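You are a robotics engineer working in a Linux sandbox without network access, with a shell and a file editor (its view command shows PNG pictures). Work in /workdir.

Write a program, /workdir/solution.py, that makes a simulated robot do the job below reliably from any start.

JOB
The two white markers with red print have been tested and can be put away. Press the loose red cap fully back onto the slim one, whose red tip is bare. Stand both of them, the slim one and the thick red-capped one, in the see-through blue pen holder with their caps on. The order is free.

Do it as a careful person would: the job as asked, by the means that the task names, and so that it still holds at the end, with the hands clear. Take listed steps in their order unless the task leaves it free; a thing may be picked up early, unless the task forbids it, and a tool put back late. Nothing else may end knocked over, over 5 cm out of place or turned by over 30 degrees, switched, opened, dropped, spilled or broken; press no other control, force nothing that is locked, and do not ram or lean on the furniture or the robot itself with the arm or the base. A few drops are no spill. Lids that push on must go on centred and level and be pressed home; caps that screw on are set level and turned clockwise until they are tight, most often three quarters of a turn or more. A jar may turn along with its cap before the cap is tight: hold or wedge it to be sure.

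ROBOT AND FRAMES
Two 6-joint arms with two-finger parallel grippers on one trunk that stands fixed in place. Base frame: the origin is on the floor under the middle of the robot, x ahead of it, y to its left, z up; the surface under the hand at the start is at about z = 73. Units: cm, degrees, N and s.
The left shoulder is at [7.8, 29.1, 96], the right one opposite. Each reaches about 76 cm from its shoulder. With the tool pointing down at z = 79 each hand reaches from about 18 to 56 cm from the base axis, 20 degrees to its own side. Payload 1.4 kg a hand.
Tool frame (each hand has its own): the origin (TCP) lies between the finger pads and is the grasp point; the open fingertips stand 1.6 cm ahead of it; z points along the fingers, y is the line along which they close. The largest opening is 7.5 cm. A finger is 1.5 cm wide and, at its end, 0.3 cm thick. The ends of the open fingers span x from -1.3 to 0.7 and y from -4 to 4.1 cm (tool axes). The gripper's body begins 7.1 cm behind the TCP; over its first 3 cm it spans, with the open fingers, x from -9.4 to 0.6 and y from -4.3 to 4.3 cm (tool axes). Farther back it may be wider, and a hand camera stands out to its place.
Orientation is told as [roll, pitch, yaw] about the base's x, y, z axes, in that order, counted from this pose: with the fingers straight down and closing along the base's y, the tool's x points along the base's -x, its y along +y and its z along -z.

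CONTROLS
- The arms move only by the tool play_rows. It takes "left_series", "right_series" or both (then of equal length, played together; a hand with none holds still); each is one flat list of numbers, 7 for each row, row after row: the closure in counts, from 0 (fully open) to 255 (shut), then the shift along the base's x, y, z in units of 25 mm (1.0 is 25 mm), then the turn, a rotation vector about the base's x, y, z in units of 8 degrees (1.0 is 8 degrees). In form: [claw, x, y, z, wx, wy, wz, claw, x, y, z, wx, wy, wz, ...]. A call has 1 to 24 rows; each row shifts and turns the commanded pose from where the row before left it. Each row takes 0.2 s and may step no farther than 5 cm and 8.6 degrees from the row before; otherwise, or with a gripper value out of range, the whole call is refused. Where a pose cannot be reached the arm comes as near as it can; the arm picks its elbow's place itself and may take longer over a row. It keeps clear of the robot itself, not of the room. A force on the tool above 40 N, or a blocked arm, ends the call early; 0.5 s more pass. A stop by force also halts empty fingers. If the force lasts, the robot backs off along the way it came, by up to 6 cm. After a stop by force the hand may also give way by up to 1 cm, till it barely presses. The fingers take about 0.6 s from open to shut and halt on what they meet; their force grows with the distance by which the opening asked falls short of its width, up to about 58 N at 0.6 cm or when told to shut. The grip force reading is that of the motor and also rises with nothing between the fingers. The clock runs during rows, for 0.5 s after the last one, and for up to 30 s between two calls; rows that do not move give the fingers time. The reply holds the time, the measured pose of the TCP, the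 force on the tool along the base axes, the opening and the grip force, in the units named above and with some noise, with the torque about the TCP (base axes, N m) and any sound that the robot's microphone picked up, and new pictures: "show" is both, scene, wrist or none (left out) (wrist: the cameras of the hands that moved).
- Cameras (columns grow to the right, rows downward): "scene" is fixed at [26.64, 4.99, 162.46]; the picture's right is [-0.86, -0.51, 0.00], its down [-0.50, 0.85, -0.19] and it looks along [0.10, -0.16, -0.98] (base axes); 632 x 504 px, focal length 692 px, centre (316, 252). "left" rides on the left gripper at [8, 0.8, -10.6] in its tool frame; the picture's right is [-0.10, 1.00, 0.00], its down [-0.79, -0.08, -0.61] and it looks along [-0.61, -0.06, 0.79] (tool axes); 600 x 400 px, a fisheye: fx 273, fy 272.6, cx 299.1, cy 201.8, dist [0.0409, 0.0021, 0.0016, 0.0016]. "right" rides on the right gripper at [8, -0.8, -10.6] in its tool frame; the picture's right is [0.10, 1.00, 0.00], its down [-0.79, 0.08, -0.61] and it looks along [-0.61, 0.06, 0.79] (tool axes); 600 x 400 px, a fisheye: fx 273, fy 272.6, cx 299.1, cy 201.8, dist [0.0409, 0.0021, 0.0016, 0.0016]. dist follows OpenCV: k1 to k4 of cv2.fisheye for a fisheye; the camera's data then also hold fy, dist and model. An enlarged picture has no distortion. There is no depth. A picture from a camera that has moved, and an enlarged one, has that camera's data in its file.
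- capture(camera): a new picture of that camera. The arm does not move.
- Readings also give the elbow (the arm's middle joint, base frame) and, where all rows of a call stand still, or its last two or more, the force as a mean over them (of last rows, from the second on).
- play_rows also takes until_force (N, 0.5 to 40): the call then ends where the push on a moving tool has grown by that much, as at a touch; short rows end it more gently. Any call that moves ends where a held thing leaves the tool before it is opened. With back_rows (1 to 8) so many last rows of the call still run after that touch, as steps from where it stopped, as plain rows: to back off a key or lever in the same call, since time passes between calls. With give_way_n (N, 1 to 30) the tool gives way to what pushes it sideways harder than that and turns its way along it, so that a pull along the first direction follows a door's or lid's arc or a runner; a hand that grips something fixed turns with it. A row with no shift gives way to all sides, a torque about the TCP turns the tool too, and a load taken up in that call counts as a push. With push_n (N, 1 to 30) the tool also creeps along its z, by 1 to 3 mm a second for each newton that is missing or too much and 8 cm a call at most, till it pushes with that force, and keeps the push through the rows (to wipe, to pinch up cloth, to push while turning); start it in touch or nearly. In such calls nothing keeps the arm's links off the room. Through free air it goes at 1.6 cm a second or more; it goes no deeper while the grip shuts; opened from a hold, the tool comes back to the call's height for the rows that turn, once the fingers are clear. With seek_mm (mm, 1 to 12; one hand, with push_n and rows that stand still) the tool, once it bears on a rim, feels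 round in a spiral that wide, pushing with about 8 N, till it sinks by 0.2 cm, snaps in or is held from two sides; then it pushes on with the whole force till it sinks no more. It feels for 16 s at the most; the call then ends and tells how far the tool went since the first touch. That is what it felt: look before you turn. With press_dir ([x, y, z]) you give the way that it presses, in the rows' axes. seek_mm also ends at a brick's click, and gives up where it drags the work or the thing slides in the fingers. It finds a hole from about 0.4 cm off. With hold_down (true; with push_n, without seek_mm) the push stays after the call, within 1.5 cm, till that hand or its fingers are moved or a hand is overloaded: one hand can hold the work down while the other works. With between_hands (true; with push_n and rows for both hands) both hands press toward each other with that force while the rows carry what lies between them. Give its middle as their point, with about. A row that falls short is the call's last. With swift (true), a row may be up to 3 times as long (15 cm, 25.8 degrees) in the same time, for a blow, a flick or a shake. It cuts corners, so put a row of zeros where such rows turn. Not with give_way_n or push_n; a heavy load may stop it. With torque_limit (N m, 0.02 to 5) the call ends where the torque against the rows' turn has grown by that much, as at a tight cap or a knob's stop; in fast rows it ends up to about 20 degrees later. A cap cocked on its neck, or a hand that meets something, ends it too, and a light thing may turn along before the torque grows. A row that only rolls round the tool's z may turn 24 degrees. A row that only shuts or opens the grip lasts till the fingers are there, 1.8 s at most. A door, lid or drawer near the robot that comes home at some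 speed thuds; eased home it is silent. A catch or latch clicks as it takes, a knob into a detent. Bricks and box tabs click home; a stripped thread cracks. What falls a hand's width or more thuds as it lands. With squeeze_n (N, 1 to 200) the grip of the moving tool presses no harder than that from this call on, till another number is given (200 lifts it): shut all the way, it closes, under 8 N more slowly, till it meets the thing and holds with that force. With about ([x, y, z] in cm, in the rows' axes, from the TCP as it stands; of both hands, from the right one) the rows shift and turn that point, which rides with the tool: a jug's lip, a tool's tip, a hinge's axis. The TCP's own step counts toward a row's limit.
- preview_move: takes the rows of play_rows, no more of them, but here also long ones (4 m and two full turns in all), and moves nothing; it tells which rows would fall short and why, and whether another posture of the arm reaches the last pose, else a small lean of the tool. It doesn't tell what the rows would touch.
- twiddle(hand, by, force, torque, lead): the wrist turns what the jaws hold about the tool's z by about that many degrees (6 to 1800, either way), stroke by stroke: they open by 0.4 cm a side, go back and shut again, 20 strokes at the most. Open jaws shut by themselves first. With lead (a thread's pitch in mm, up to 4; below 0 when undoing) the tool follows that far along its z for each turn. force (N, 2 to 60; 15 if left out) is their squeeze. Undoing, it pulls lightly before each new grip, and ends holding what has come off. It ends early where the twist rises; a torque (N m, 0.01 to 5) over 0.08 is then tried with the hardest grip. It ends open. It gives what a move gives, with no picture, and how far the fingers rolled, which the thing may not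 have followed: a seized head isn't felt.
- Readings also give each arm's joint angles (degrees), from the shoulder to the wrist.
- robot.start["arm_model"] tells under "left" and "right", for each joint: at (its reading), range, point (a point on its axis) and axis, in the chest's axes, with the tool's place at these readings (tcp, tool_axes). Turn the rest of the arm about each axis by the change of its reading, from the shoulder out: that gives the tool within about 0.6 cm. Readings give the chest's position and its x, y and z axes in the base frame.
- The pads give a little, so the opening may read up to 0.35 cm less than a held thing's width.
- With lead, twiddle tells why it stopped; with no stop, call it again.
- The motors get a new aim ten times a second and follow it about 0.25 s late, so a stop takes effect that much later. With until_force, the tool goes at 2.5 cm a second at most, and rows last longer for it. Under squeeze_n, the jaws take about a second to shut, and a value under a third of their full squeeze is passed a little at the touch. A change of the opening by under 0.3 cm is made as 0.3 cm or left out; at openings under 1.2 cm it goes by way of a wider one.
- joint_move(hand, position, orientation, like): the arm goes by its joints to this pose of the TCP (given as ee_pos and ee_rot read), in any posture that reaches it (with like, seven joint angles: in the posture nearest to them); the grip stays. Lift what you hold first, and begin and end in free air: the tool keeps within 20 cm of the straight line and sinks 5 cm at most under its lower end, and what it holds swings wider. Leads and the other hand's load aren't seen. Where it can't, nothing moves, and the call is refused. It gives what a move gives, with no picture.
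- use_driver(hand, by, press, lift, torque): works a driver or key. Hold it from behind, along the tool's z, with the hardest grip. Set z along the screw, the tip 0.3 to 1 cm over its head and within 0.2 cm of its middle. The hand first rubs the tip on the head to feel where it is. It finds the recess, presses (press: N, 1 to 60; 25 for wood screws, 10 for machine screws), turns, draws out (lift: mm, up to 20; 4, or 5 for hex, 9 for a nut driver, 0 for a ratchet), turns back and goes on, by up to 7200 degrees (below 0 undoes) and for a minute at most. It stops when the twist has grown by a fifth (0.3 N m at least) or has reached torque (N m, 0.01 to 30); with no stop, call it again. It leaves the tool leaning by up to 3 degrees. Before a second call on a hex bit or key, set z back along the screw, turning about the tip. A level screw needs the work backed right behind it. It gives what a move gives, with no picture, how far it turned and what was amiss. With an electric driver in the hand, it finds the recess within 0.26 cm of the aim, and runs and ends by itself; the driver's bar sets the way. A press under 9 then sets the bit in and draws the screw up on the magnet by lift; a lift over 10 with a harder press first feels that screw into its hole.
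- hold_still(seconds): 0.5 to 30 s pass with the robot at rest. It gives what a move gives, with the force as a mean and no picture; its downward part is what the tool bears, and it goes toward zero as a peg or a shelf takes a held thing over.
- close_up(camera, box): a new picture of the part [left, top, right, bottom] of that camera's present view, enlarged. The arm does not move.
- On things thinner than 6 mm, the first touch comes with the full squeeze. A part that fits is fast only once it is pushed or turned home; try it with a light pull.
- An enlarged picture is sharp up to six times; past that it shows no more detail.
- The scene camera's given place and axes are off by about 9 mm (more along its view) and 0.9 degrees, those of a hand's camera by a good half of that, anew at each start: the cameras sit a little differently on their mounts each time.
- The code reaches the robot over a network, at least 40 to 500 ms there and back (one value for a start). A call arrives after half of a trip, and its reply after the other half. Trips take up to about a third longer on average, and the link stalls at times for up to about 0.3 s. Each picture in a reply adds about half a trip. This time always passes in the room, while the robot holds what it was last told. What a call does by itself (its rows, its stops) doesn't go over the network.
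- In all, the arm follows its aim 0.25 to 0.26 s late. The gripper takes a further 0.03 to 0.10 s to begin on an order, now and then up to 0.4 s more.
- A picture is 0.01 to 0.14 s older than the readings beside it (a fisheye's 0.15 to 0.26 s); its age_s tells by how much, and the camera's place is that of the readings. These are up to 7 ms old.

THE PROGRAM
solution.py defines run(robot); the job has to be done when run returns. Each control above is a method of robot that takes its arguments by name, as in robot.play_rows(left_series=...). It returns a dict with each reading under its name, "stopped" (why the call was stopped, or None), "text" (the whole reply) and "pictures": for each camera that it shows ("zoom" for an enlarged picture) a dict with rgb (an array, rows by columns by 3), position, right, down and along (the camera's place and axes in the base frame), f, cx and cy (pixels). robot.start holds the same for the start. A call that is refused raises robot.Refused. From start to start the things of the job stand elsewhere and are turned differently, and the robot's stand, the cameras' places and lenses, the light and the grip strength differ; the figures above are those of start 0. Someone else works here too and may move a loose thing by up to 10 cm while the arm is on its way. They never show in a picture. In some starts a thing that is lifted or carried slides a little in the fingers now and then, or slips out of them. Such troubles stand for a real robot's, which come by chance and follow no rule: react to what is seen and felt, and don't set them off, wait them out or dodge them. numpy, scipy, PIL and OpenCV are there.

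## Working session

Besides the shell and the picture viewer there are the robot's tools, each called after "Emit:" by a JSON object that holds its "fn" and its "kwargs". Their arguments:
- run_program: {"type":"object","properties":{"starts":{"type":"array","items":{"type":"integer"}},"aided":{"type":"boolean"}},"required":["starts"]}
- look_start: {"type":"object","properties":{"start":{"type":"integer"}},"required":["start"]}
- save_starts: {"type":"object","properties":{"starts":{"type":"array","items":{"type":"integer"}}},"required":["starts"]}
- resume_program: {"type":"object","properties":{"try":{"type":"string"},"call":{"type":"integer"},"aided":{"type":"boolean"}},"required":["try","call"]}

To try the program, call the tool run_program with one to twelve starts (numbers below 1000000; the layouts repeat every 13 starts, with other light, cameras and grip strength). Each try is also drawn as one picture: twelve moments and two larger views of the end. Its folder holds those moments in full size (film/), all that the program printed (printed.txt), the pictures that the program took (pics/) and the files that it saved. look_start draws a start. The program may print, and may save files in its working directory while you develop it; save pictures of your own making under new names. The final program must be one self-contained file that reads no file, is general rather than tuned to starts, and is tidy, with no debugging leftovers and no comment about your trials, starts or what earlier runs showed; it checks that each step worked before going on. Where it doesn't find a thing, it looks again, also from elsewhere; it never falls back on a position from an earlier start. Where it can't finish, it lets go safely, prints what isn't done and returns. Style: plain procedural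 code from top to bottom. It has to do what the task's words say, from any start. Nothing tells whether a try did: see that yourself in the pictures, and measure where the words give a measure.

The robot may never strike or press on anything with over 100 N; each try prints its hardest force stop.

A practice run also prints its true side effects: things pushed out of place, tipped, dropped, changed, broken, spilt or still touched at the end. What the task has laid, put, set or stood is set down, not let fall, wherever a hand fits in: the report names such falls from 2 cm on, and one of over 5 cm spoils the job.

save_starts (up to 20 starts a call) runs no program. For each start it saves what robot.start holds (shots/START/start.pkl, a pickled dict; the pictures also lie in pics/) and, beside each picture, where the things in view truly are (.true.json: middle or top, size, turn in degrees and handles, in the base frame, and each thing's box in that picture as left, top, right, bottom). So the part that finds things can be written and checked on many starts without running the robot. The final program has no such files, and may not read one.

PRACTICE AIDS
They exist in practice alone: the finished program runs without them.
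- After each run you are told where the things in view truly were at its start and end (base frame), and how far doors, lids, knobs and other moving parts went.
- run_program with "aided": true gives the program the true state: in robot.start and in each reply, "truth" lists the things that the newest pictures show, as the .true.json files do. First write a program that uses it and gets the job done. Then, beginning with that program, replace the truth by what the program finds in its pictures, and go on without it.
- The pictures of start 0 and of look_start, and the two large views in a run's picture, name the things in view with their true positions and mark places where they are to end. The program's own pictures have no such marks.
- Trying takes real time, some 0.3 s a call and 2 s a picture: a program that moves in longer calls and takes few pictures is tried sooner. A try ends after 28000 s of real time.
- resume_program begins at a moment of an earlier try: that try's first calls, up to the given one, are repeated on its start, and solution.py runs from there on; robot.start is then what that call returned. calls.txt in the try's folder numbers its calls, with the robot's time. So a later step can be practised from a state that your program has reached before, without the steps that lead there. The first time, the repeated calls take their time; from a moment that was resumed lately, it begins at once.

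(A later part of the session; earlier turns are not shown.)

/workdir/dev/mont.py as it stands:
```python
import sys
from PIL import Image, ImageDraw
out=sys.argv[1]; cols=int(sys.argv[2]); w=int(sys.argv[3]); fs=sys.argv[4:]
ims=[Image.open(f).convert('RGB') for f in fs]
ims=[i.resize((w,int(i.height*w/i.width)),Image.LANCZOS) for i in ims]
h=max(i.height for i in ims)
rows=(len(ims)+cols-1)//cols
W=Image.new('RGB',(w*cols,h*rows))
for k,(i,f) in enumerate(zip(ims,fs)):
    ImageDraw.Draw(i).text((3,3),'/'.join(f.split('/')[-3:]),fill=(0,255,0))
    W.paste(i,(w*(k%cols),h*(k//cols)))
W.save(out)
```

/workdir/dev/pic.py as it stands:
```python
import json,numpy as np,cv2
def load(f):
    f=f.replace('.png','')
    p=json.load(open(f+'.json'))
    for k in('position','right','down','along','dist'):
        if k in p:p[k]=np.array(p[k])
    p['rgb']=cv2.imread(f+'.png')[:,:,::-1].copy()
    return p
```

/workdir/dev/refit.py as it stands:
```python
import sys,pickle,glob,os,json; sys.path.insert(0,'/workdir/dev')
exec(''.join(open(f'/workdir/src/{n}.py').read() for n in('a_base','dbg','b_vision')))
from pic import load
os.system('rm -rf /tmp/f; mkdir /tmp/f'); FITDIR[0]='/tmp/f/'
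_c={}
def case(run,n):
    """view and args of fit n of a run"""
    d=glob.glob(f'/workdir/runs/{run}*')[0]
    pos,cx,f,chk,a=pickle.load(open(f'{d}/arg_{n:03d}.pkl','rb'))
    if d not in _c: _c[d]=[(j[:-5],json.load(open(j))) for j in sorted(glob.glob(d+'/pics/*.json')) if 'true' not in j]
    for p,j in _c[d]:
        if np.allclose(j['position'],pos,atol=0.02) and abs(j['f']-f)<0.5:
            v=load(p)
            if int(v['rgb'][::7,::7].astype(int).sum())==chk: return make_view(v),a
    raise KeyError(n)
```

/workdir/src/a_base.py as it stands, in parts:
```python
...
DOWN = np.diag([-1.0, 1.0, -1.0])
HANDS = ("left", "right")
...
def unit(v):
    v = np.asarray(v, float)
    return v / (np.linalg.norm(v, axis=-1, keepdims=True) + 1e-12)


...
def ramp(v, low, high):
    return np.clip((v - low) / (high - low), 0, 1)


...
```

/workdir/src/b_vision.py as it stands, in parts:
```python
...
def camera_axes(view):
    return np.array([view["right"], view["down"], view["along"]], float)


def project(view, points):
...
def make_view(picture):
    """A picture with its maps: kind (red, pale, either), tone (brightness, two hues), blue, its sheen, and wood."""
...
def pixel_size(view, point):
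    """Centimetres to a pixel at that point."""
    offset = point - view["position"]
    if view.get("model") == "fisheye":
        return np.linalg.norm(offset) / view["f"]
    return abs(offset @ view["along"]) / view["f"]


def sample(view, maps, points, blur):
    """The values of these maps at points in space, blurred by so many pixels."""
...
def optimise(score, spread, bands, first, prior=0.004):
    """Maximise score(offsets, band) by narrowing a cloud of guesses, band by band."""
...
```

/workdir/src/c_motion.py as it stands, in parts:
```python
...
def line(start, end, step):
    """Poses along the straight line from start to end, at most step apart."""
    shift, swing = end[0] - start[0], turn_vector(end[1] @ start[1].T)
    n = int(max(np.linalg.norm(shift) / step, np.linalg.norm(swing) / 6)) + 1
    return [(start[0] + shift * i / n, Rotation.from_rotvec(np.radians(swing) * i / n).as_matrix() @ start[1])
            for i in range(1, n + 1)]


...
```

```bash
cd /workdir && cat dev/fing.py | head -40; echo ------; cat dev/camerr.py | head -40; R=runs/023_start306; python3 dev/mont.py /tmp/m.png 3 520 $R/fit_022_cap.jpg $R/fit_023_cap.jpg $R/fit_028_cap.jpg $R/fit_039_cap.jpg $R/fit_045_cap.jpg $R/fit_050_cap.jpg
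```

```text
import sys,os;sys.path.insert(0,'dev')
from lib0 import *
ss=[s for s in range(13) if os.path.exists(f'shots/{s}/start.pkl')]
def ramp(v,a,b):return np.clip((v-a)/(b-a),0,1)
rows=[]
for h in('left','right'):
  acc=[0,0,0,0];raw=[]
  for s in ss:
    st=pickle.load(open(f'shots/{s}/start.pkl','rb'));p=st['pictures'][h];P,R=pose_of(st,h)
    im=p['rgb'].astype(np.float32);d=ramp(im[...,0]/np.median(im[:120,150:450,0]),0.65,0.4)
    a,b=np.meshgrid(np.arange(0,400)/40,2.5-np.arange(400)/40)
    for i,X in enumerate([np.dstack([0*a+0.7,a-2,b]),np.dstack([0*a+0.7,2-a,b]),np.dstack([2-a*1.2,0*a+3.75,b]),np.dstack([2-a*1.2,0*a-3.75,b])]):
        m=proj(p,P+X@R.T).astype(np.float32);acc[i]=acc[i]+cv2.remap(d,m[...,0],m[...,1],1)/len(ss)
  o=[]
  for i,x in enumerate(acc):
    x=cv2.cvtColor((x*255).astype(np.uint8),cv2.COLOR_GRAY2BGR);x[abs(x[...,0].astype(int)-128)<14]=(0,0,255)
    for k in range(-7,3):cv2.line(x,(0,int((2.5-k)*40)),(400,int((2.5-k)*40)),(0,120,0));cv2.putText(x,str(k),(2,int((2.5-k)*40)),0,.4,(0,255,0))
    for k in (range(-2,8) if i<2 else range(-9,3)):
        c=int((k+2)*40) if i<2 else int((2-k)*40/1.2);cv2.line(x,(c,0),(c,400),(0,120,0));cv2.putText(x,str(k),(c,10),0,.4,(0,255,0))
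    o.append(x)
  rows.append(np.hstack(o))
cv2.imwrite('dev/a.png',np.vstack(rows))
------
import json,pickle,os,numpy as np
from scipy.spatial.transform import Rotation as Rot
from scipy.optimize import least_squares
def proj(p,X,dr=np.zeros(3),dt=np.zeros(3)):
    R=Rot.from_rotvec(dr).as_matrix()@np.array([p['right'],p['down'],p['along']]).T
    c=(np.atleast_2d(X)-p['position']-dt)@R
    x,y,z=c.T
    if p.get('model')=='fisheye':
        r=np.hypot(x,y);t=np.arctan2(r,z);k=p['dist']
        td=t*(1+k[0]*t**2+k[1]*t**4+k[2]*t**6+k[3]*t**8)
        return np.c_[p['cx']+p['f']*td*x/r,p['cy']+p['fy']*td*y/r]
    return np.c_[p['cx']+p['f']*x/z,p['cy']+p['f']*y/z]
def corners(t):
    s=np.array(t['size'])/2
    c=np.array([[a,b,d] for a in(-1,1) for b in(-1,1) for d in (-1,1)])*s
    if t['tilt']==0: R=Rot.from_euler('z',t['yaw'],degrees=True)
    else: R=Rot.from_euler('xz',[-90,t['yaw']],degrees=True)
    return R.apply(c)+t['centre']
if __name__=='__main__':
  for s in range(19):
    if not os.path.exists(f'shots/{s}/start.pkl'): continue
    st=pickle.load(open(f'shots/{s}/start.pkl','rb'))
    for c in ['left','right','scene']:
        p=st['pictures'][c]; H,W=p['rgb'].shape[:2]
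        T=[t for t in json.load(open(f'shots/{s}/pics/000_{c}.true.json'))['things'] if 'box' in t and 'size' in t and len(t['size'])==3 and t['box'][0]>0 and t['box'][1]>0 and t['box'][2]<W-1 and t['box'][3]<H-1]
        def res(x):
            o=[]
            for t in T:
                u=proj(p,corners(t),x[:3],x[3:]); o+=list(np.r_[u.min(0),u.max(0)]-t['box'])
            return np.r_[o,x[3:]*0.5]
        r=least_squares(res,np.zeros(6),loss='soft_l1')
        tcp=''
        if c!='scene':
            P=np.array(st[c+'_ee_pos']); tcp=np.round(Rot.from_rotvec(r.x[:3]).apply(P-p['position'])+p['position']+r.x[3:]-P,2)
        print(s,c,len(T),'rot',np.round(np.degrees(r.x[:3]),1),'t',np.round(r.x[3:],2),'tcp',tcp,'med',np.round(np.median(abs(r.fun)),2))
```

View /tmp/m.png

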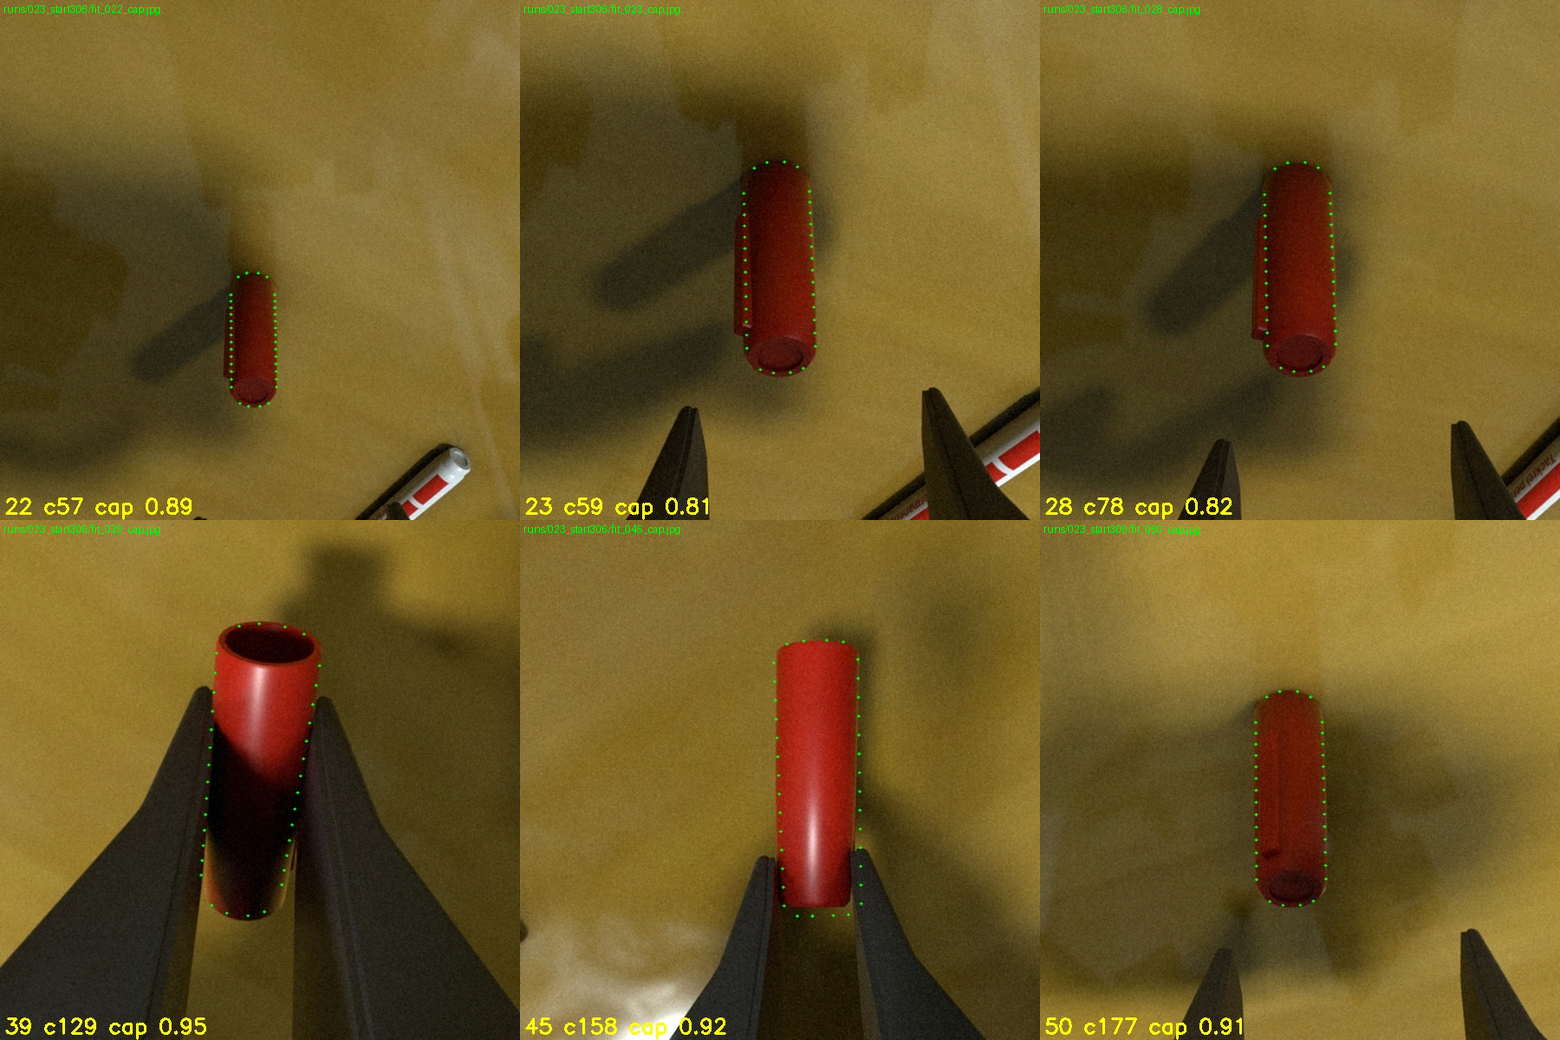

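```bash
cd /workdir && cat > dev/t30.py <<'EOF'
exec(open('/workdir/dev/refit.py').read())
tiles=[]
runs=['023_start306','023_start300','023_start301','021_start203','021_start210','021_start207']
for r in runs:
    for hand in ('left',):
        v=load(f'/workdir/runs/{r}/pics/000_{hand}')
        s=1 if hand=='left' else -1
        ax=np.array([[-0.10*s,1,0],[-0.79,-0.08*s,-0.61],[-0.61,-0.06*s,0.79]])
        ax=Rotation.from_matrix(ax.T).as_matrix().T
        t=dict(v,position=np.array([8,0.8*s,-10.6]),right=ax[0],down=ax[1],along=ax[2])
        im=cv2.resize(np.clip(v['rgb'][:,:,::-1]*1.6,0,255).astype(np.uint8),None,fx=3,fy=3,interpolation=cv2.INTER_CUBIC)
        for sd in(-1,1):
            for p in [(0.7,3.75,1.6),(-0.8,3.75,1.6),(0.7,4.05,1.6),(0.7,3.75,0),(0.7,3.75,-2),(0.7,3.75,-4),(0.7,3.75,-6)]:
                u=(project(t,np.array(p)*[1,sd,1])+0.5)*3-0.5
                cv2.circle(im,(int(u[0]),int(u[1])),3,(0,255,0),-1)
        print(r,v['f'],v['cx'],v['cy'])
        tiles.append(im[480:1200,300:1500])
cv2.imwrite('/tmp/m.png',cv2.resize(np.vstack([np.hstack(tiles[i:i+2]) for i in (0,2,4)]),None,fx=0.7,fy=0.7,interpolation=cv2.INTER_AREA))
EOF
python3 dev/t30.py
```

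```text
023_start306 273.0 299.1 201.8
023_start300 273.0 299.1 201.8
023_start301 273.0 299.1 201.8
021_start203 273.0 299.1 201.8
021_start210 273.0 299.1 201.8
021_start207 273.0 299.1 201.8
```

View /tmp/m.png

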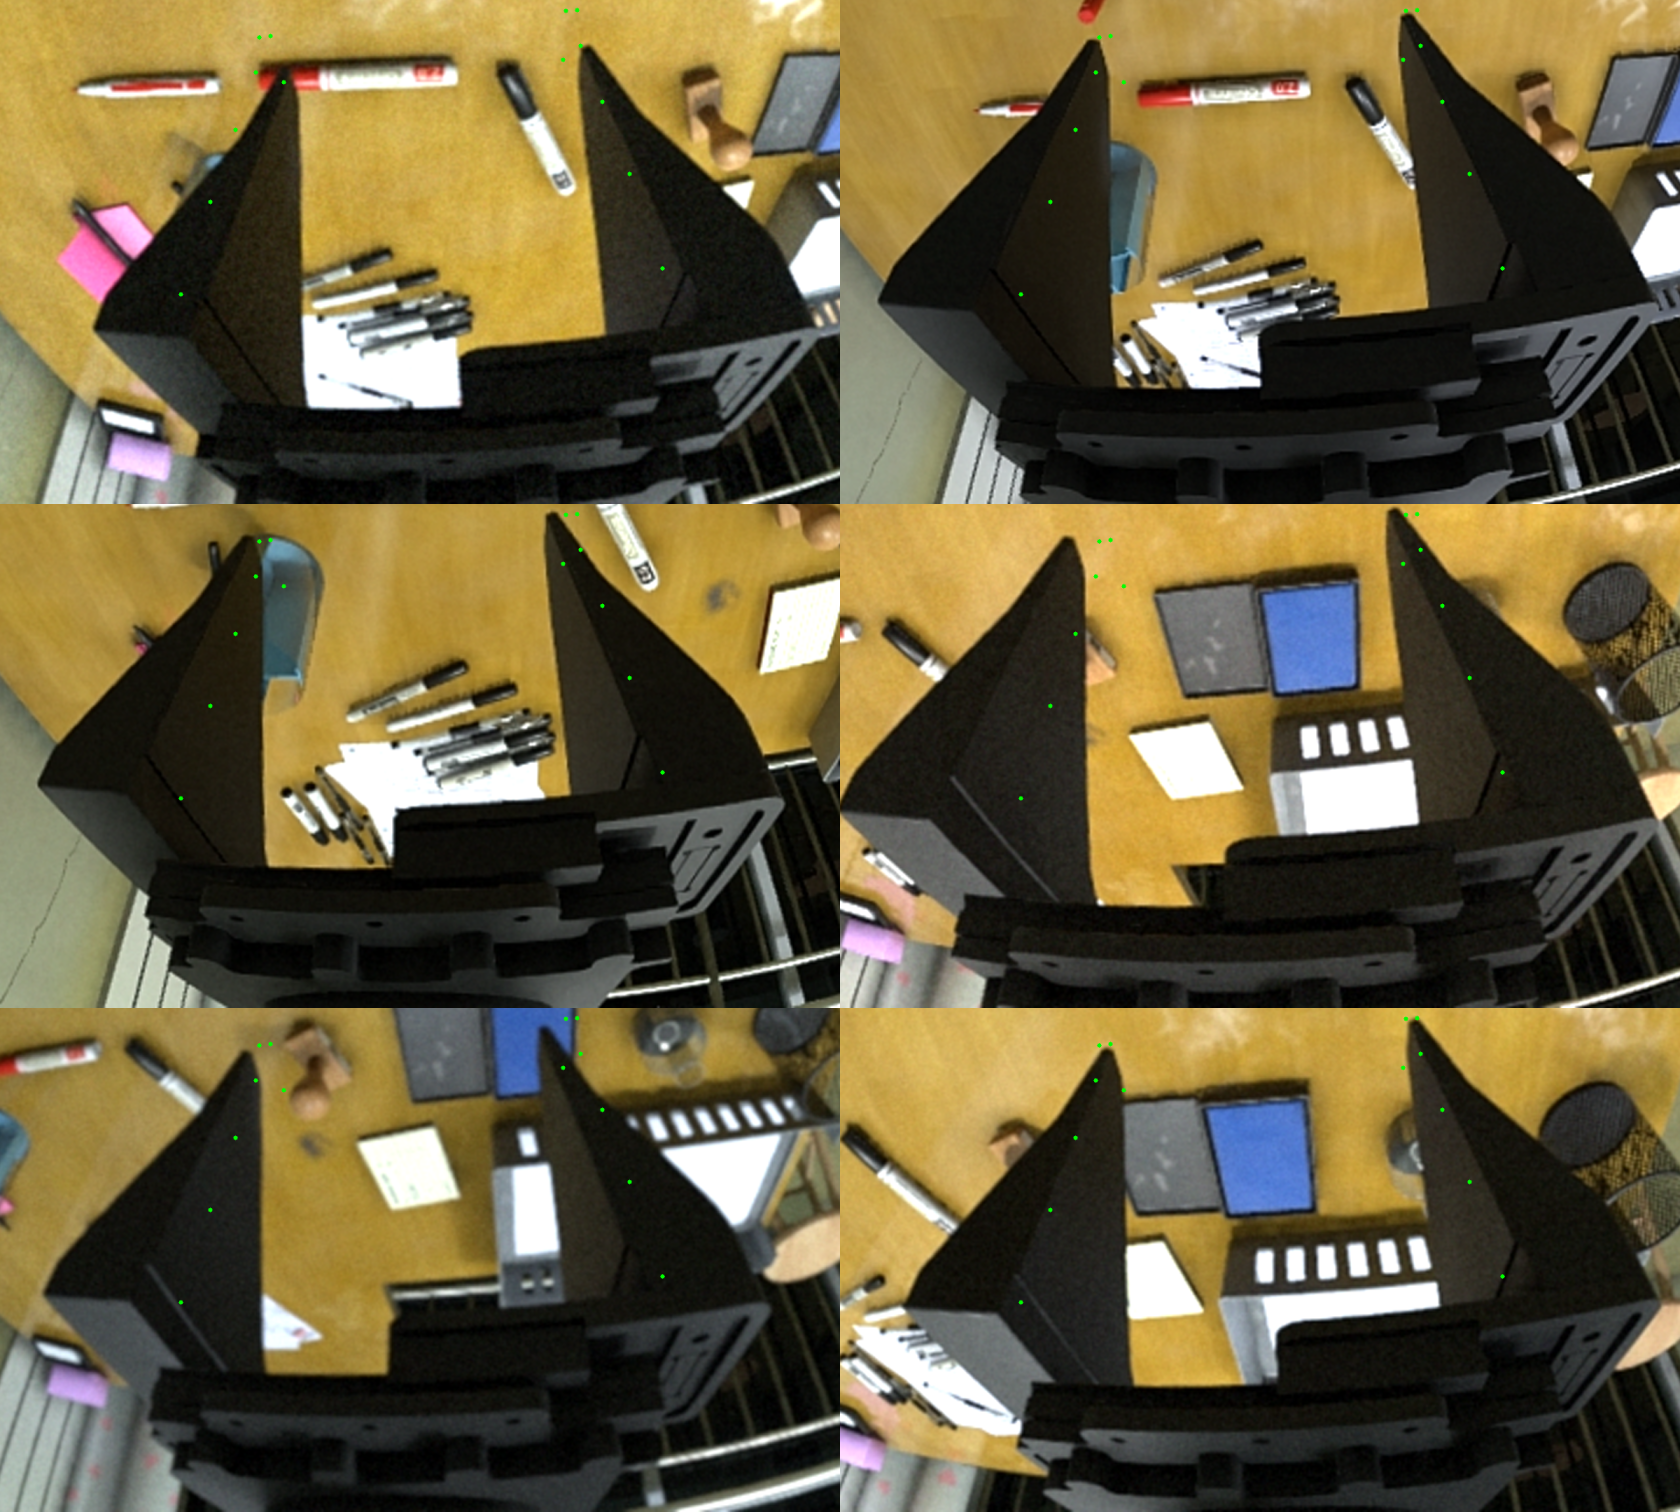

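```bash
cd /workdir && cat > dev/t31.py <<'EOF'
exec(open('/workdir/dev/refit.py').read())
files={}
for d in sorted(glob.glob('/workdir/runs/0[12]*_start*')+glob.glob('/workdir/shots/*')):
    n=int(d.split('start')[-1].split('/')[-1])
    if os.path.exists(d+'/pics/000_left.json'):
        j=json.load(open(d+'/pics/000_left.json'))
        if j['cx']>290 and abs(j['position'][2]-103.5)<2.5: files[n]=d
print(len(files))
st=pickle.load(open('/workdir/shots/0/start.pkl','rb'))
NOM={}
for hand in HANDS:
    R=Rotation.from_euler('xyz',st[hand+'_ee_rot'],degrees=True).as_matrix()@DOWN; p=np.array(st[hand+'_ee_pos']); pic=st['pictures'][hand]
    ax=camera_axes(pic)@R; NOM[hand]=dict(position=R.T@(pic['position']-p),right=ax[0],down=ax[1],along=ax[2]); print(NOM[hand])
V=[(n,h,dict(load(f'{d}/pics/000_{h}'),**NOM[h])) for n,d in files.items() for h in HANDS]
pickle.dump(V,open('/tmp/fingers.pkl','wb'))
EOF
python3 dev/t31.py
cat > dev/t32.py <<'EOF'
exec(open('/workdir/dev/refit.py').read())
V=[(n,h,make_view(v)) for n,h,v in pickle.load(open('/tmp/fingers.pkl','rb'))]
FINGER=np.array([(0.7,2.2,-4.5),(0.7,1.0,-1.0),(0.7,0.25,1.6),(0.7,0,1.6),(-0.8,0,1.6),(-2.0,0,-0.5),(-4.5,0,-3.5)])
def fit(view,FINGER,per=8):
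    edge=np.concatenate([a+(b-a)*(np.arange(per)[:,None]+0.5)/per for a,b in zip(FINGER,FINGER[1:])]); tan=np.repeat(np.diff(FINGER,axis=0),per,0)
    pts=np.concatenate([(edge+[0,3.75,0])*[1,s,1] for s in(-1,1)]); tan=np.concatenate([tan*[1,s,1]*s for s in(-1,1)])
    nor=unit(np.cross(pts-view['position'],tan)); pixel=pixel_size(view,np.zeros(3))
    def score(x,band):
        o,i=(sample(view,['rgb'],pts-x[:,None]+s*band*nor,0.5*band/pixel)[0].sum(-1) for s in(1,-1))
        return ((o-i)/(o+i+30)).mean(1)
    x,sc=optimise(score,[0.4]*3,[0.4,0.2,0.1,0.06],800,0.001)
    return x,sc,pts,nor
if __name__=='__main__':
    X=[fit(v,FINGER) for n,h,v in V]; xs=np.array([x[0] for x in X]); print(xs.mean(0),xs.std(0),np.percentile([x[1] for x in X],[0,5,50,100]))
    xs-=xs.mean(0); acc=[0,0]
    a,b=np.meshgrid(np.arange(0,720)/80,2.5-np.arange(720)/80)
    for (n,h,v),x in zip(V,xs):
        v['d']=ramp(v['rgb'].astype(np.float32).sum(-1),50,150).astype(np.float32)
        for s in(-1,1):
            for i,P in enumerate([np.dstack([0*a+0.7,s*(3.75+a-3),b]),np.dstack([2-a,0*a+3.75*s,b])]):
                acc[i]=acc[i]+sample(v,['d'],P-x,0.5)[0]/len(V)/2
    o=[]
    for i,x in enumerate(acc):
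        x=cv2.cvtColor((x*255).astype(np.uint8),cv2.COLOR_GRAY2BGR);x[abs(x[...,0].astype(int)-110)<10]=(0,0,255)
        for k in range(-6,3):cv2.line(x,(0,int((2.5-k)*80)),(720,int((2.5-k)*80)),(0,120,0));cv2.putText(x,str(k),(2,int((2.5-k)*80)),0,.5,(0,255,0))
        for k in (range(-3,6) if i==0 else range(-7,3)):
            c=int((k+3)*80) if i==0 else int((2-k)*80);cv2.line(x,(c,0),(c,720),(0,120,0));cv2.putText(x,str(k),(c,14),0,.5,(0,255,0))
        o.append(x)
    cv2.imwrite('/tmp/m.png',np.hstack(o))
EOF
python3 dev/t32.py
```

```text
17
{'position': array([  7.97,   0.79, -10.69]), 'right': array([-0.1,  1. ,  0. ]), 'down': array([-0.79, -0.08, -0.61]), 'along': array([-0.61, -0.06,  0.79])}
{'position': array([  7.93,  -0.8 , -10.58]), 'right': array([0.1, 1. , 0. ]), 'down': array([-0.79,  0.08, -0.61]), 'along': array([-0.61,  0.06,  0.79])}
[0.1  0.08 0.27] [0.41 0.29 0.39] [0.25 0.26 0.31 0.36]
```

View /tmp/m.png

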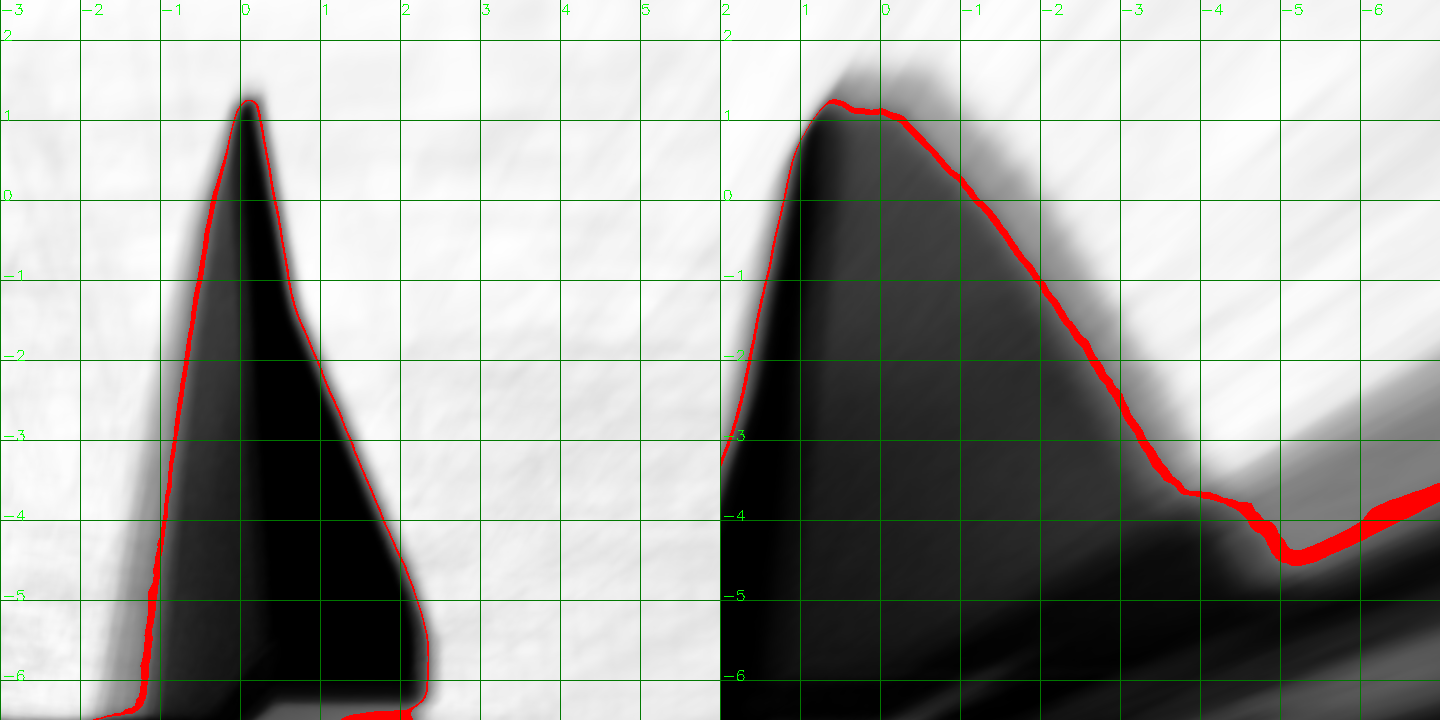

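```bash
cd /workdir && cat > /tmp/q.py <<'EOF'
exec(open('/workdir/dev/refit.py').read())
for d in sorted(glob.glob('/workdir/shots/*'))[:8]:
    st=pickle.load(open(d+'/start.pkl','rb')); o=[]
    for hand in HANDS:
        R=Rotation.from_euler('xyz',st[hand+'_ee_rot'],degrees=True).as_matrix()@DOWN; p=np.array(st[hand+'_ee_pos']); pic=st['pictures'][hand]
        o+=[R.T@(pic['position']-p),np.round(camera_axes(pic)[2]@R,3).tolist(),st[hand+'_finger_gap']]
    print(*o)
EOF
python3 /tmp/q.py; sed -i "s/if j\['cx'\]>290 and abs(j\['position'\]\[2\]-103.5)<2.5/if j['cx']>290 and 'resum' not in d/" dev/t31.py; python3 dev/t31.py | head -1; ls runs | sed 's/_.*//' | uniq -c | tr '\n' ' '
```

```text
[  7.97   0.79 -10.69] [-0.61, -0.061, 0.79] 7.5 [  7.93  -0.8  -10.58] [-0.61, 0.059, 0.79] 7.5
[  7.95   0.75 -10.71] [-0.609, -0.059, 0.791] 7.5 [  7.96  -0.85 -10.57] [-0.609, 0.06, 0.791] 7.5
[  7.98   0.74 -10.65] [-0.609, -0.058, 0.791] 7.5 [  7.96  -0.72 -10.56] [-0.609, 0.061, 0.791] 7.5
[  7.96   0.77 -10.67] [-0.61, -0.06, 0.79] 7.51 [  7.99  -0.78 -10.57] [-0.609, 0.059, 0.791] 7.51
[  7.95   0.73 -10.7 ] [-0.61, -0.058, 0.79] 7.49 [  8.03  -0.8  -10.56] [-0.609, 0.062, 0.791] 7.49
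[  7.91   0.76 -10.7 ] [-0.609, -0.06, 0.791] 7.49 [  7.96  -0.81 -10.55] [-0.609, 0.059, 0.791] 7.49
[  7.92   0.79 -10.7 ] [-0.609, -0.061, 0.791] 7.5 [  7.91  -0.82 -10.58] [-0.609, 0.059, 0.791] 7.5
[  7.95   0.75 -10.71] [-0.608, -0.061, 0.792] 7.5 [  8.    -0.76 -10.56] [-0.608, 0.059, 0.791] 7.5
46
      1 002       1 003       3 004       1 005       1 006       1 007       1 008       1 009       1 010       3 011       1 012       1 013       1 014       1 015       1 016       1 017       3 018       1 019       6 020      11 021       8 022       8 023 
```

```bash
cd /workdir && cat > dev/t33.py <<'EOF'
exec(open('/workdir/dev/t32.py').read().split("if __name__")[0])
for n,h,v in V: v['position']=np.array([7.96,0.76,-10.69] if h=='left' else [7.96,-0.8,-10.57])
F=np.array([(0.6,2.1,-4.5),(0.6,0.7,-1.2),(0.6,0.27,1.3),(0.4,0.0,1.5),(-0.7,0,1.3),(-2.3,0,-1.0),(-3.8,0,-3.4)])
F0=F.copy(); per=8; nv=len(F)
W=np.zeros(((nv-1)*per,nv))
for k in range(nv-1):
    t=(np.arange(per)+0.5)/per; W[k*per:(k+1)*per,k]=1-t; W[k*per:(k+1)*per,k+1]=t
X=np.array([fit(v,F)[0] for n,h,v in V])
for it in range(6):
    A=[];B=[]
    for i,(n,h,v) in enumerate(V):
        edge=W@F; tan=np.repeat(np.diff(F,axis=0),per,0)
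        for s in(-1,1):
            pts=(edge+[0,3.75,0])*[1,s,1]-X[i]; nor=unit(np.cross(pts-v['position'],tan*[1,s,1]*s))
            st=np.linspace(-.25,.25,41); pr=sample(v,['rgb'],pts[:,None]+nor[:,None]*st[:,None],0.7)[0].sum(-1)
            g=np.gradient(pr,axis=1); pk=np.maximum(g-0.6*g.max(1,keepdims=True),0)+1e-9; miss=pk@st/pk.sum(1)
            ok=(pr[:,-1]>2*pr[:,0])&(abs(miss)<0.2)
            for j in np.flatnonzero(ok):
                row=np.zeros(3*nv+3*len(V)); row[:3*nv]=np.outer(W[j],nor[j]*[1,s,1]).ravel(); row[3*nv+3*i:3*nv+3*i+3]=-nor[j]; A.append(row); B.append(miss[j])
    A=np.array(A);B=np.array(B); w=1/(0.05*np.sqrt(8))
    P=np.r_[np.tile([1/0.3,1/0.15,1/0.3],nv),np.full(3*len(V),1/0.35)]; cur=np.r_[(F-F0).ravel(),X.ravel()]
    d=np.linalg.solve(w*w*A.T@A+np.diag(P*P),w*w*A.T@B-P*P*cur)
    F=F+d[:3*nv].reshape(-1,3); X=X+d[3*nv:].reshape(-1,3)
    print(len(B),B.std().round(3),X.mean(0),X.std(0))
print(np.round(F,2).tolist())
F=np.round(F,2)
Y=[fit(v,F) for n,h,v in V]; ys=np.array([y[0] for y in Y]); print('vs',(ys-X).mean(0),(ys-X).std(0),abs(ys-X).max(0),np.percentile([y[1] for y in Y],[0,5,50,100]))
for (n,h,v),y in zip(V,ys):
    if np.linalg.norm(y)>0.85 or n==306: print(n,h,y)
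print([ys[[h==k for n,h,v in V]].mean(0) for k in HANDS])
EOF
python3 dev/t33.py
```

```text
8356 0.039 [-0.02  0.1   0.01] [0.42 0.3  0.45]
8394 0.028 [-0.02  0.1   0.01] [0.42 0.3  0.45]
8387 0.027 [-0.02  0.1   0.01] [0.42 0.3  0.45]
8382 0.027 [-0.02  0.1   0.01] [0.42 0.3  0.45]
8386 0.027 [-0.03  0.1   0.01] [0.42 0.3  0.45]
8385 0.027 [-0.03  0.1   0.01] [0.42 0.3  0.45]
[[0.85, 1.98, -4.72], [0.9, 0.57, -1.52], [0.88, 0.13, 1.12], [0.72, -0.07, 1.3], [-0.25, -0.12, 1.13], [-1.99, -0.08, -0.77], [-4.0, 0.03, -3.23]]
vs [-0.   -0.    0.09] [0.01 0.01 0.04] [0.04 0.02 0.28] [0.34 0.37 0.44 0.53]
3 left [ 0.33 -0.48  0.66]
107 left [-0.8   0.16  1.45]
202 left [-0.57  0.17  0.67]
203 left [-0.63  0.64  0.82]
204 left [-0.49 -0.32  0.9 ]
205 left [-0.48  0.34  0.76]
205 right [ 0.78  0.21 -0.32]
211 left [ 0.88  0.07 -0.65]
300 right [ 0.03  0.95 -0.11]
301 right [ 0.75  0.73 -0.72]
306 left [ 0.83 -0.32  0.45]
306 right [0.12 0.13 0.25]
0 right [-0.92 -0.06  0.73]
11 left [-0.32  0.17  1.04]
11 right [-1.23  0.03  0.62]
14 left [-0.64  0.52  0.76]
18 left [-0.79 -0.17  1.13]
2 right [ 0.66  0.42 -0.63]
4 right [-0.73  0.43  0.53]
5 right [ 0.03  0.31 -0.84]
7 right [-0.05 -0.21  0.99]
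9 right [ 0.78 -0.33 -0.84]
[array([-0.09,  0.07,  0.29]), array([ 0.04,  0.13, -0.09])]
```

```bash
cd /workdir && cat build.sh && wc -l src/* && cat src/a_base.py src/dbg.py
```

```text
#!/bin/bash
cd /workdir; cat src/a_base.py src/dbg.py src/b_vision.py src/c_motion.py src/d_look.py src/e_plan.py src/f_job.py src/g_run.py $@ > solution.py; python3 -m py_compile solution.py && wc -l solution.py
  121 src/a_base.py
  332 src/b_vision.py
  340 src/c_motion.py
  149 src/d_look.py
   68 src/dbg.py
  166 src/e_plan.py
  373 src/f_job.py
   62 src/g_run.py
 1611 total
"""Cap the slim red marker, then stand it and the thick red marker in the blue pen holder."""
import cv2
import numpy as np
from scipy.spatial.transform import Rotation

UP = np.array([0.0, 0.0, 1.0])
DOWN = np.diag([-1.0, 1.0, -1.0])
HANDS = ("left", "right")
JOINTS = [0, 1, 3, 4, 5, 6]
SLACK = np.array([0.4, 1.0, 0.9, 0.8, 0.4, 0.3])  # degrees of aim that friction takes from a joint that turns back
STIFFNESS = np.array([80.0, 80.0, 80.0, 10.0, 10.0, 10.0])  # of the joints, N m per radian
DESK = 73.0
PLATE_EDGE, PLATE_TOP = 18.5, 85.0  # the plate that the arms stand on, with room to spare
RIGHT_LIMIT = -41.5  # the hands stay left of this, off the wall
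HOLDER_RADIUS, RIM, HOLDER_FLOOR = 4.45, DESK + 10.9, DESK + 0.4
SPOKES, SPOKE_LENGTH = np.array([0.0, 90.0, 174.3, 264.7]), 4.2  # the top edges of the holder's dividers
CAP_LENGTH, CLIP = 4.3, 1.3  # the pocket clip begins this far from the cap's mouth
CLEAR, SHOULDER, NECK, NIB = 8.7, 9.3, 10.5, 12.7  # slim marker, cm from its butt; CLEAR is just past the fingers

# Round things as pieces (from, to, radius at from, radius at to, colour), butt or mouth first.
RED, PALE, EITHER = 0, 1, 2
SLIM_BODY = [(0.0, 0.45, 0.57, 0.57, PALE), (0.45, 8.7, 0.65, 0.65, EITHER), (8.7, SHOULDER, 0.65, 0.65, PALE)]
SHAPES = {
    "bare": SLIM_BODY + [(SHOULDER, 9.7, 0.47, 0.47, PALE), (9.7, 9.95, 0.52, 0.52, PALE), (9.95, NECK, 0.47, 0.47, PALE),
                         (NECK, 11.3, 0.47, 0.31, PALE), (11.3, 11.83, 0.31, 0.3, PALE), (11.83, NIB, 0.14, 0.1, RED)],
    "slim": SLIM_BODY + [(SHOULDER, SHOULDER + CAP_LENGTH, 0.69, 0.635, RED)],
    "thick": [(0.0, 0.6, 0.77, 0.77, PALE), (0.6, 3.0, 0.84, 0.84, EITHER), (3.0, 9.4, 0.84, 0.84, PALE),
              (9.4, 13.85, 0.89, 0.825, RED)],
    "cap": [(0.0, CAP_LENGTH, 0.69, 0.635, RED)],
}
LENGTH = {name: pieces[-1][1] for name, pieces in SHAPES.items()}
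RADIUS = {"bare": 0.65, "slim": 0.65, "thick": 0.85, "cap": 0.66}

# How well an outline has to fit a picture, from 0 to 1.
SURE, FOUND, SEEN, AS_EXPECTED, PARTLY_HIDDEN = 0.7, 0.6, 0.45, 0.3, 0.22

ROUNDS, TRIES = 1, 6  # through the whole job, and for each step in a round

state = {}


# ---------------------------------------------------------------- geometry

def unit(v):
    v = np.asarray(v, float)
    return v / (np.linalg.norm(v, axis=-1, keepdims=True) + 1e-12)


def turn(axis, degrees):
    return Rotation.from_rotvec(unit(axis) * np.radians(degrees)).as_matrix()


def turn_vector(R):
    return np.degrees(Rotation.from_matrix(R).as_rotvec())


def heading(degrees):
    a = np.radians(degrees)
    return np.stack([np.cos(a), np.sin(a), np.zeros_like(a)], -1)


def azimuth(v):
    return float(np.degrees(np.arctan2(v[1], v[0])))


def angle(a, b):
    return float(np.degrees(np.arccos(np.clip(unit(a) @ unit(b), -1, 1))))


def across(v, axis):
    """The part of v that is square to the unit vector axis."""
    return v - axis * np.sum(v * axis, -1, keepdims=True)


def frame(axis, normal):
    """Columns: the axis, the normal made square to it, and the third direction."""
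    normal = unit(across(np.asarray(normal, float), axis))
    return np.c_[axis, normal, np.cross(axis, normal)]


def aligning(a, b):
    """The least rotation that takes direction a to direction b."""
    return turn(np.cross(a, b) + 1e-12, angle(a, b))


def ramp(v, low, high):
    return np.clip((v - low) / (high - low), 0, 1)


def segment_distance(points, a, b):
    t = np.clip((points - a) @ (b - a) / ((b - a) @ (b - a) + 1e-9), 0, 1)
    return np.linalg.norm(points - a - t[..., None] * (b - a), axis=-1)


def make_thing(name, foot, axis, score=1.0):
    return {"name": name, "foot": np.array(foot, float), "axis": unit(axis), "score": score}


def along(thing, s):
    return thing["foot"] + thing["axis"] * s


def middle(thing):
    return along(thing, LENGTH[thing["name"]] / 2)


def ends(thing):
    return [thing["foot"], along(thing, LENGTH[thing["name"]])]


def stands(thing):
    return abs(thing["axis"][2]) > 0.7


def to_base(thing, pose):
    return dict(thing, foot=pose[0] + pose[1] @ thing["foot"], axis=pose[1] @ thing["axis"])


def to_tool(thing, pose):
    return dict(thing, foot=pose[1].T @ (thing["foot"] - pose[0]), axis=pose[1].T @ thing["axis"])


np.set_printoptions(precision=2, suppress=True, linewidth=200)
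import re
VERBOSE = [0]
FITDIR = [""]
def debug(*a):
    with open("log.txt" if not FITDIR[0] else "/dev/stdout", "a") as f:
        print(f"[{state['reply']['time']:.0f}|{state.get('calls', 0)}]", *[np.round(x, 2) if isinstance(x, (float, np.floating)) else re.sub(r"(\d\.\d\d)\d+", r"\1", re.sub(r"np.float64|array|'|\n *", "", str(x))) for x in a], file=f)
def debug_count(reply=None):
    state["calls"] = state.get("calls", 0) + 1
    if reply is not None:
        state["truth"] = reply.get("truth", [])
def debug_reply(hand, r):
    debug_count()
    if r["stopped"]:
        debug("STOP", r["stopped"])
    if state["calls"] == 1:
        debug("KEYS", list(r))
    extra = [l for l in r["text"].split("\n") if not l.startswith(("time", "left_", "right_", "stops so far", "chest", "left joints", "right joints"))]
    if extra:
        debug("TEXT", extra)
    if VERBOSE[0]:
        p, R = hand_pose(hand); pc, Rc = state["aim"][hand]
        debug("   ", hand, p, "lag", p - pc, turn_vector(R @ Rc.T), "F", np.array(r[hand + "_ft_force"]), "gap", r[hand + "_finger_gap"])
def debug_verbose(v):
    VERBOSE[0] = v
def show(t):
    return t and f"{t['name']} mid {middle(t)} axis {t['axis']} score {t['score']:.2f}"
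def debug_fit(view, things, tag):
    im = np.ascontiguousarray(view["rgb"][:, :, ::-1]).copy()
    im = np.clip(im.astype(float) * min(2.0, 130 / view["level"]), 0, 255).astype(np.uint8)
    for t in things:
        if "top" in t:
            pts = t["top"] + cross_marks() @ (aligning(UP, t["axis"]) @ turn(UP, t["spin"])).T
        else:
            pr = outline(t["name"], 0.3)
            c = t["foot"] + pr[:, :1] * t["axis"]; d = unit(c - view["position"]); n = unit(np.cross(t["axis"], d)); f = np.cross(t["axis"], n)
            away = np.where((pr[:, 5] > 0) | (pr[:, 3] * (d @ t["axis"]) > 0), 1, -1)
            pts = c + pr[:, 1:2] * (pr[:, 2:3] * n + (np.abs(pr[:, 3]) * away)[:, None] * f)
        for u, v in project(view, pts):
            if abs(u) < 5000 and abs(v) < 5000:
                cv2.circle(im, (int(u * 16), int(v * 16)), 18, (0, 255, 0), -1, cv2.LINE_AA, 4)
    n = FITDIR[1] = FITDIR[1] + 1
    cv2.putText(im, f"{n} c{state.get('calls', 0)} " + tag + " " + " ".join(f"{t['score']:.2f}" for t in things), (5, im.shape[0] - 8), 0, 0.8, (0, 255, 255), 2)
    cv2.imwrite(f"{FITDIR[0]}fit_{n:03d}_{tag}.jpg", im)
FITDIR.append(0)
def debug_truth(*names):
    short = {"red ink permanent marker": "thick", "red ink slim permanent marker": "slim", "slim permanent marker cap": "cap", "pen holder": "holder"}
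    out = [f"{short[t['name']]} {t['centre']} y{t['yaw']:.0f} t{t['tilt']}" for t in state.get("truth", []) if t["name"] in short and any(n in t["name"] for n in names) and "centre" in t and (t["centre"][0] < 58.5 or "cap" not in t["name"])]
    if out:
        debug("TRUTH", "; ".join(out))
def debug_save(tag, **more):
    import pickle
    keep = {k: v for k, v in state.items() if k not in ("robot", "view", "reply", "truth")}
    pickle.dump(dict(keep, **more), open(f"state_{state.get('calls', 0):03d}_{tag}.pkl", "wb"))

EDGES = [None]
def debug_edges(*a):
    EDGES[0] = a

def debug_args(view, *a):
    import pickle
    if not FITDIR[0]:
        pickle.dump((np.array(view["position"]), float(view["cx"]), float(view["f"]), int(view["rgb"][::7, ::7].astype(int).sum()), a), open(f"arg_{FITDIR[1] + 1:03d}.pkl", "wb"))
def debug_steer(hand, pose, start):
    if VERBOSE[0] >= 0:
        p, R = hand_pose(hand)
        debug("      steer", hand[0], "by", pose[0] - start[0], "off", p - pose[0], round(float(np.linalg.norm(turn_vector(R @ pose[1].T))), 1), "lag", state["aim"][hand][0] - p, "w", np.round(np.diff(state["slack"][hand], axis=0)[0], 1), "Fz", state["reply"][hand + "_ft_force"][2])
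```

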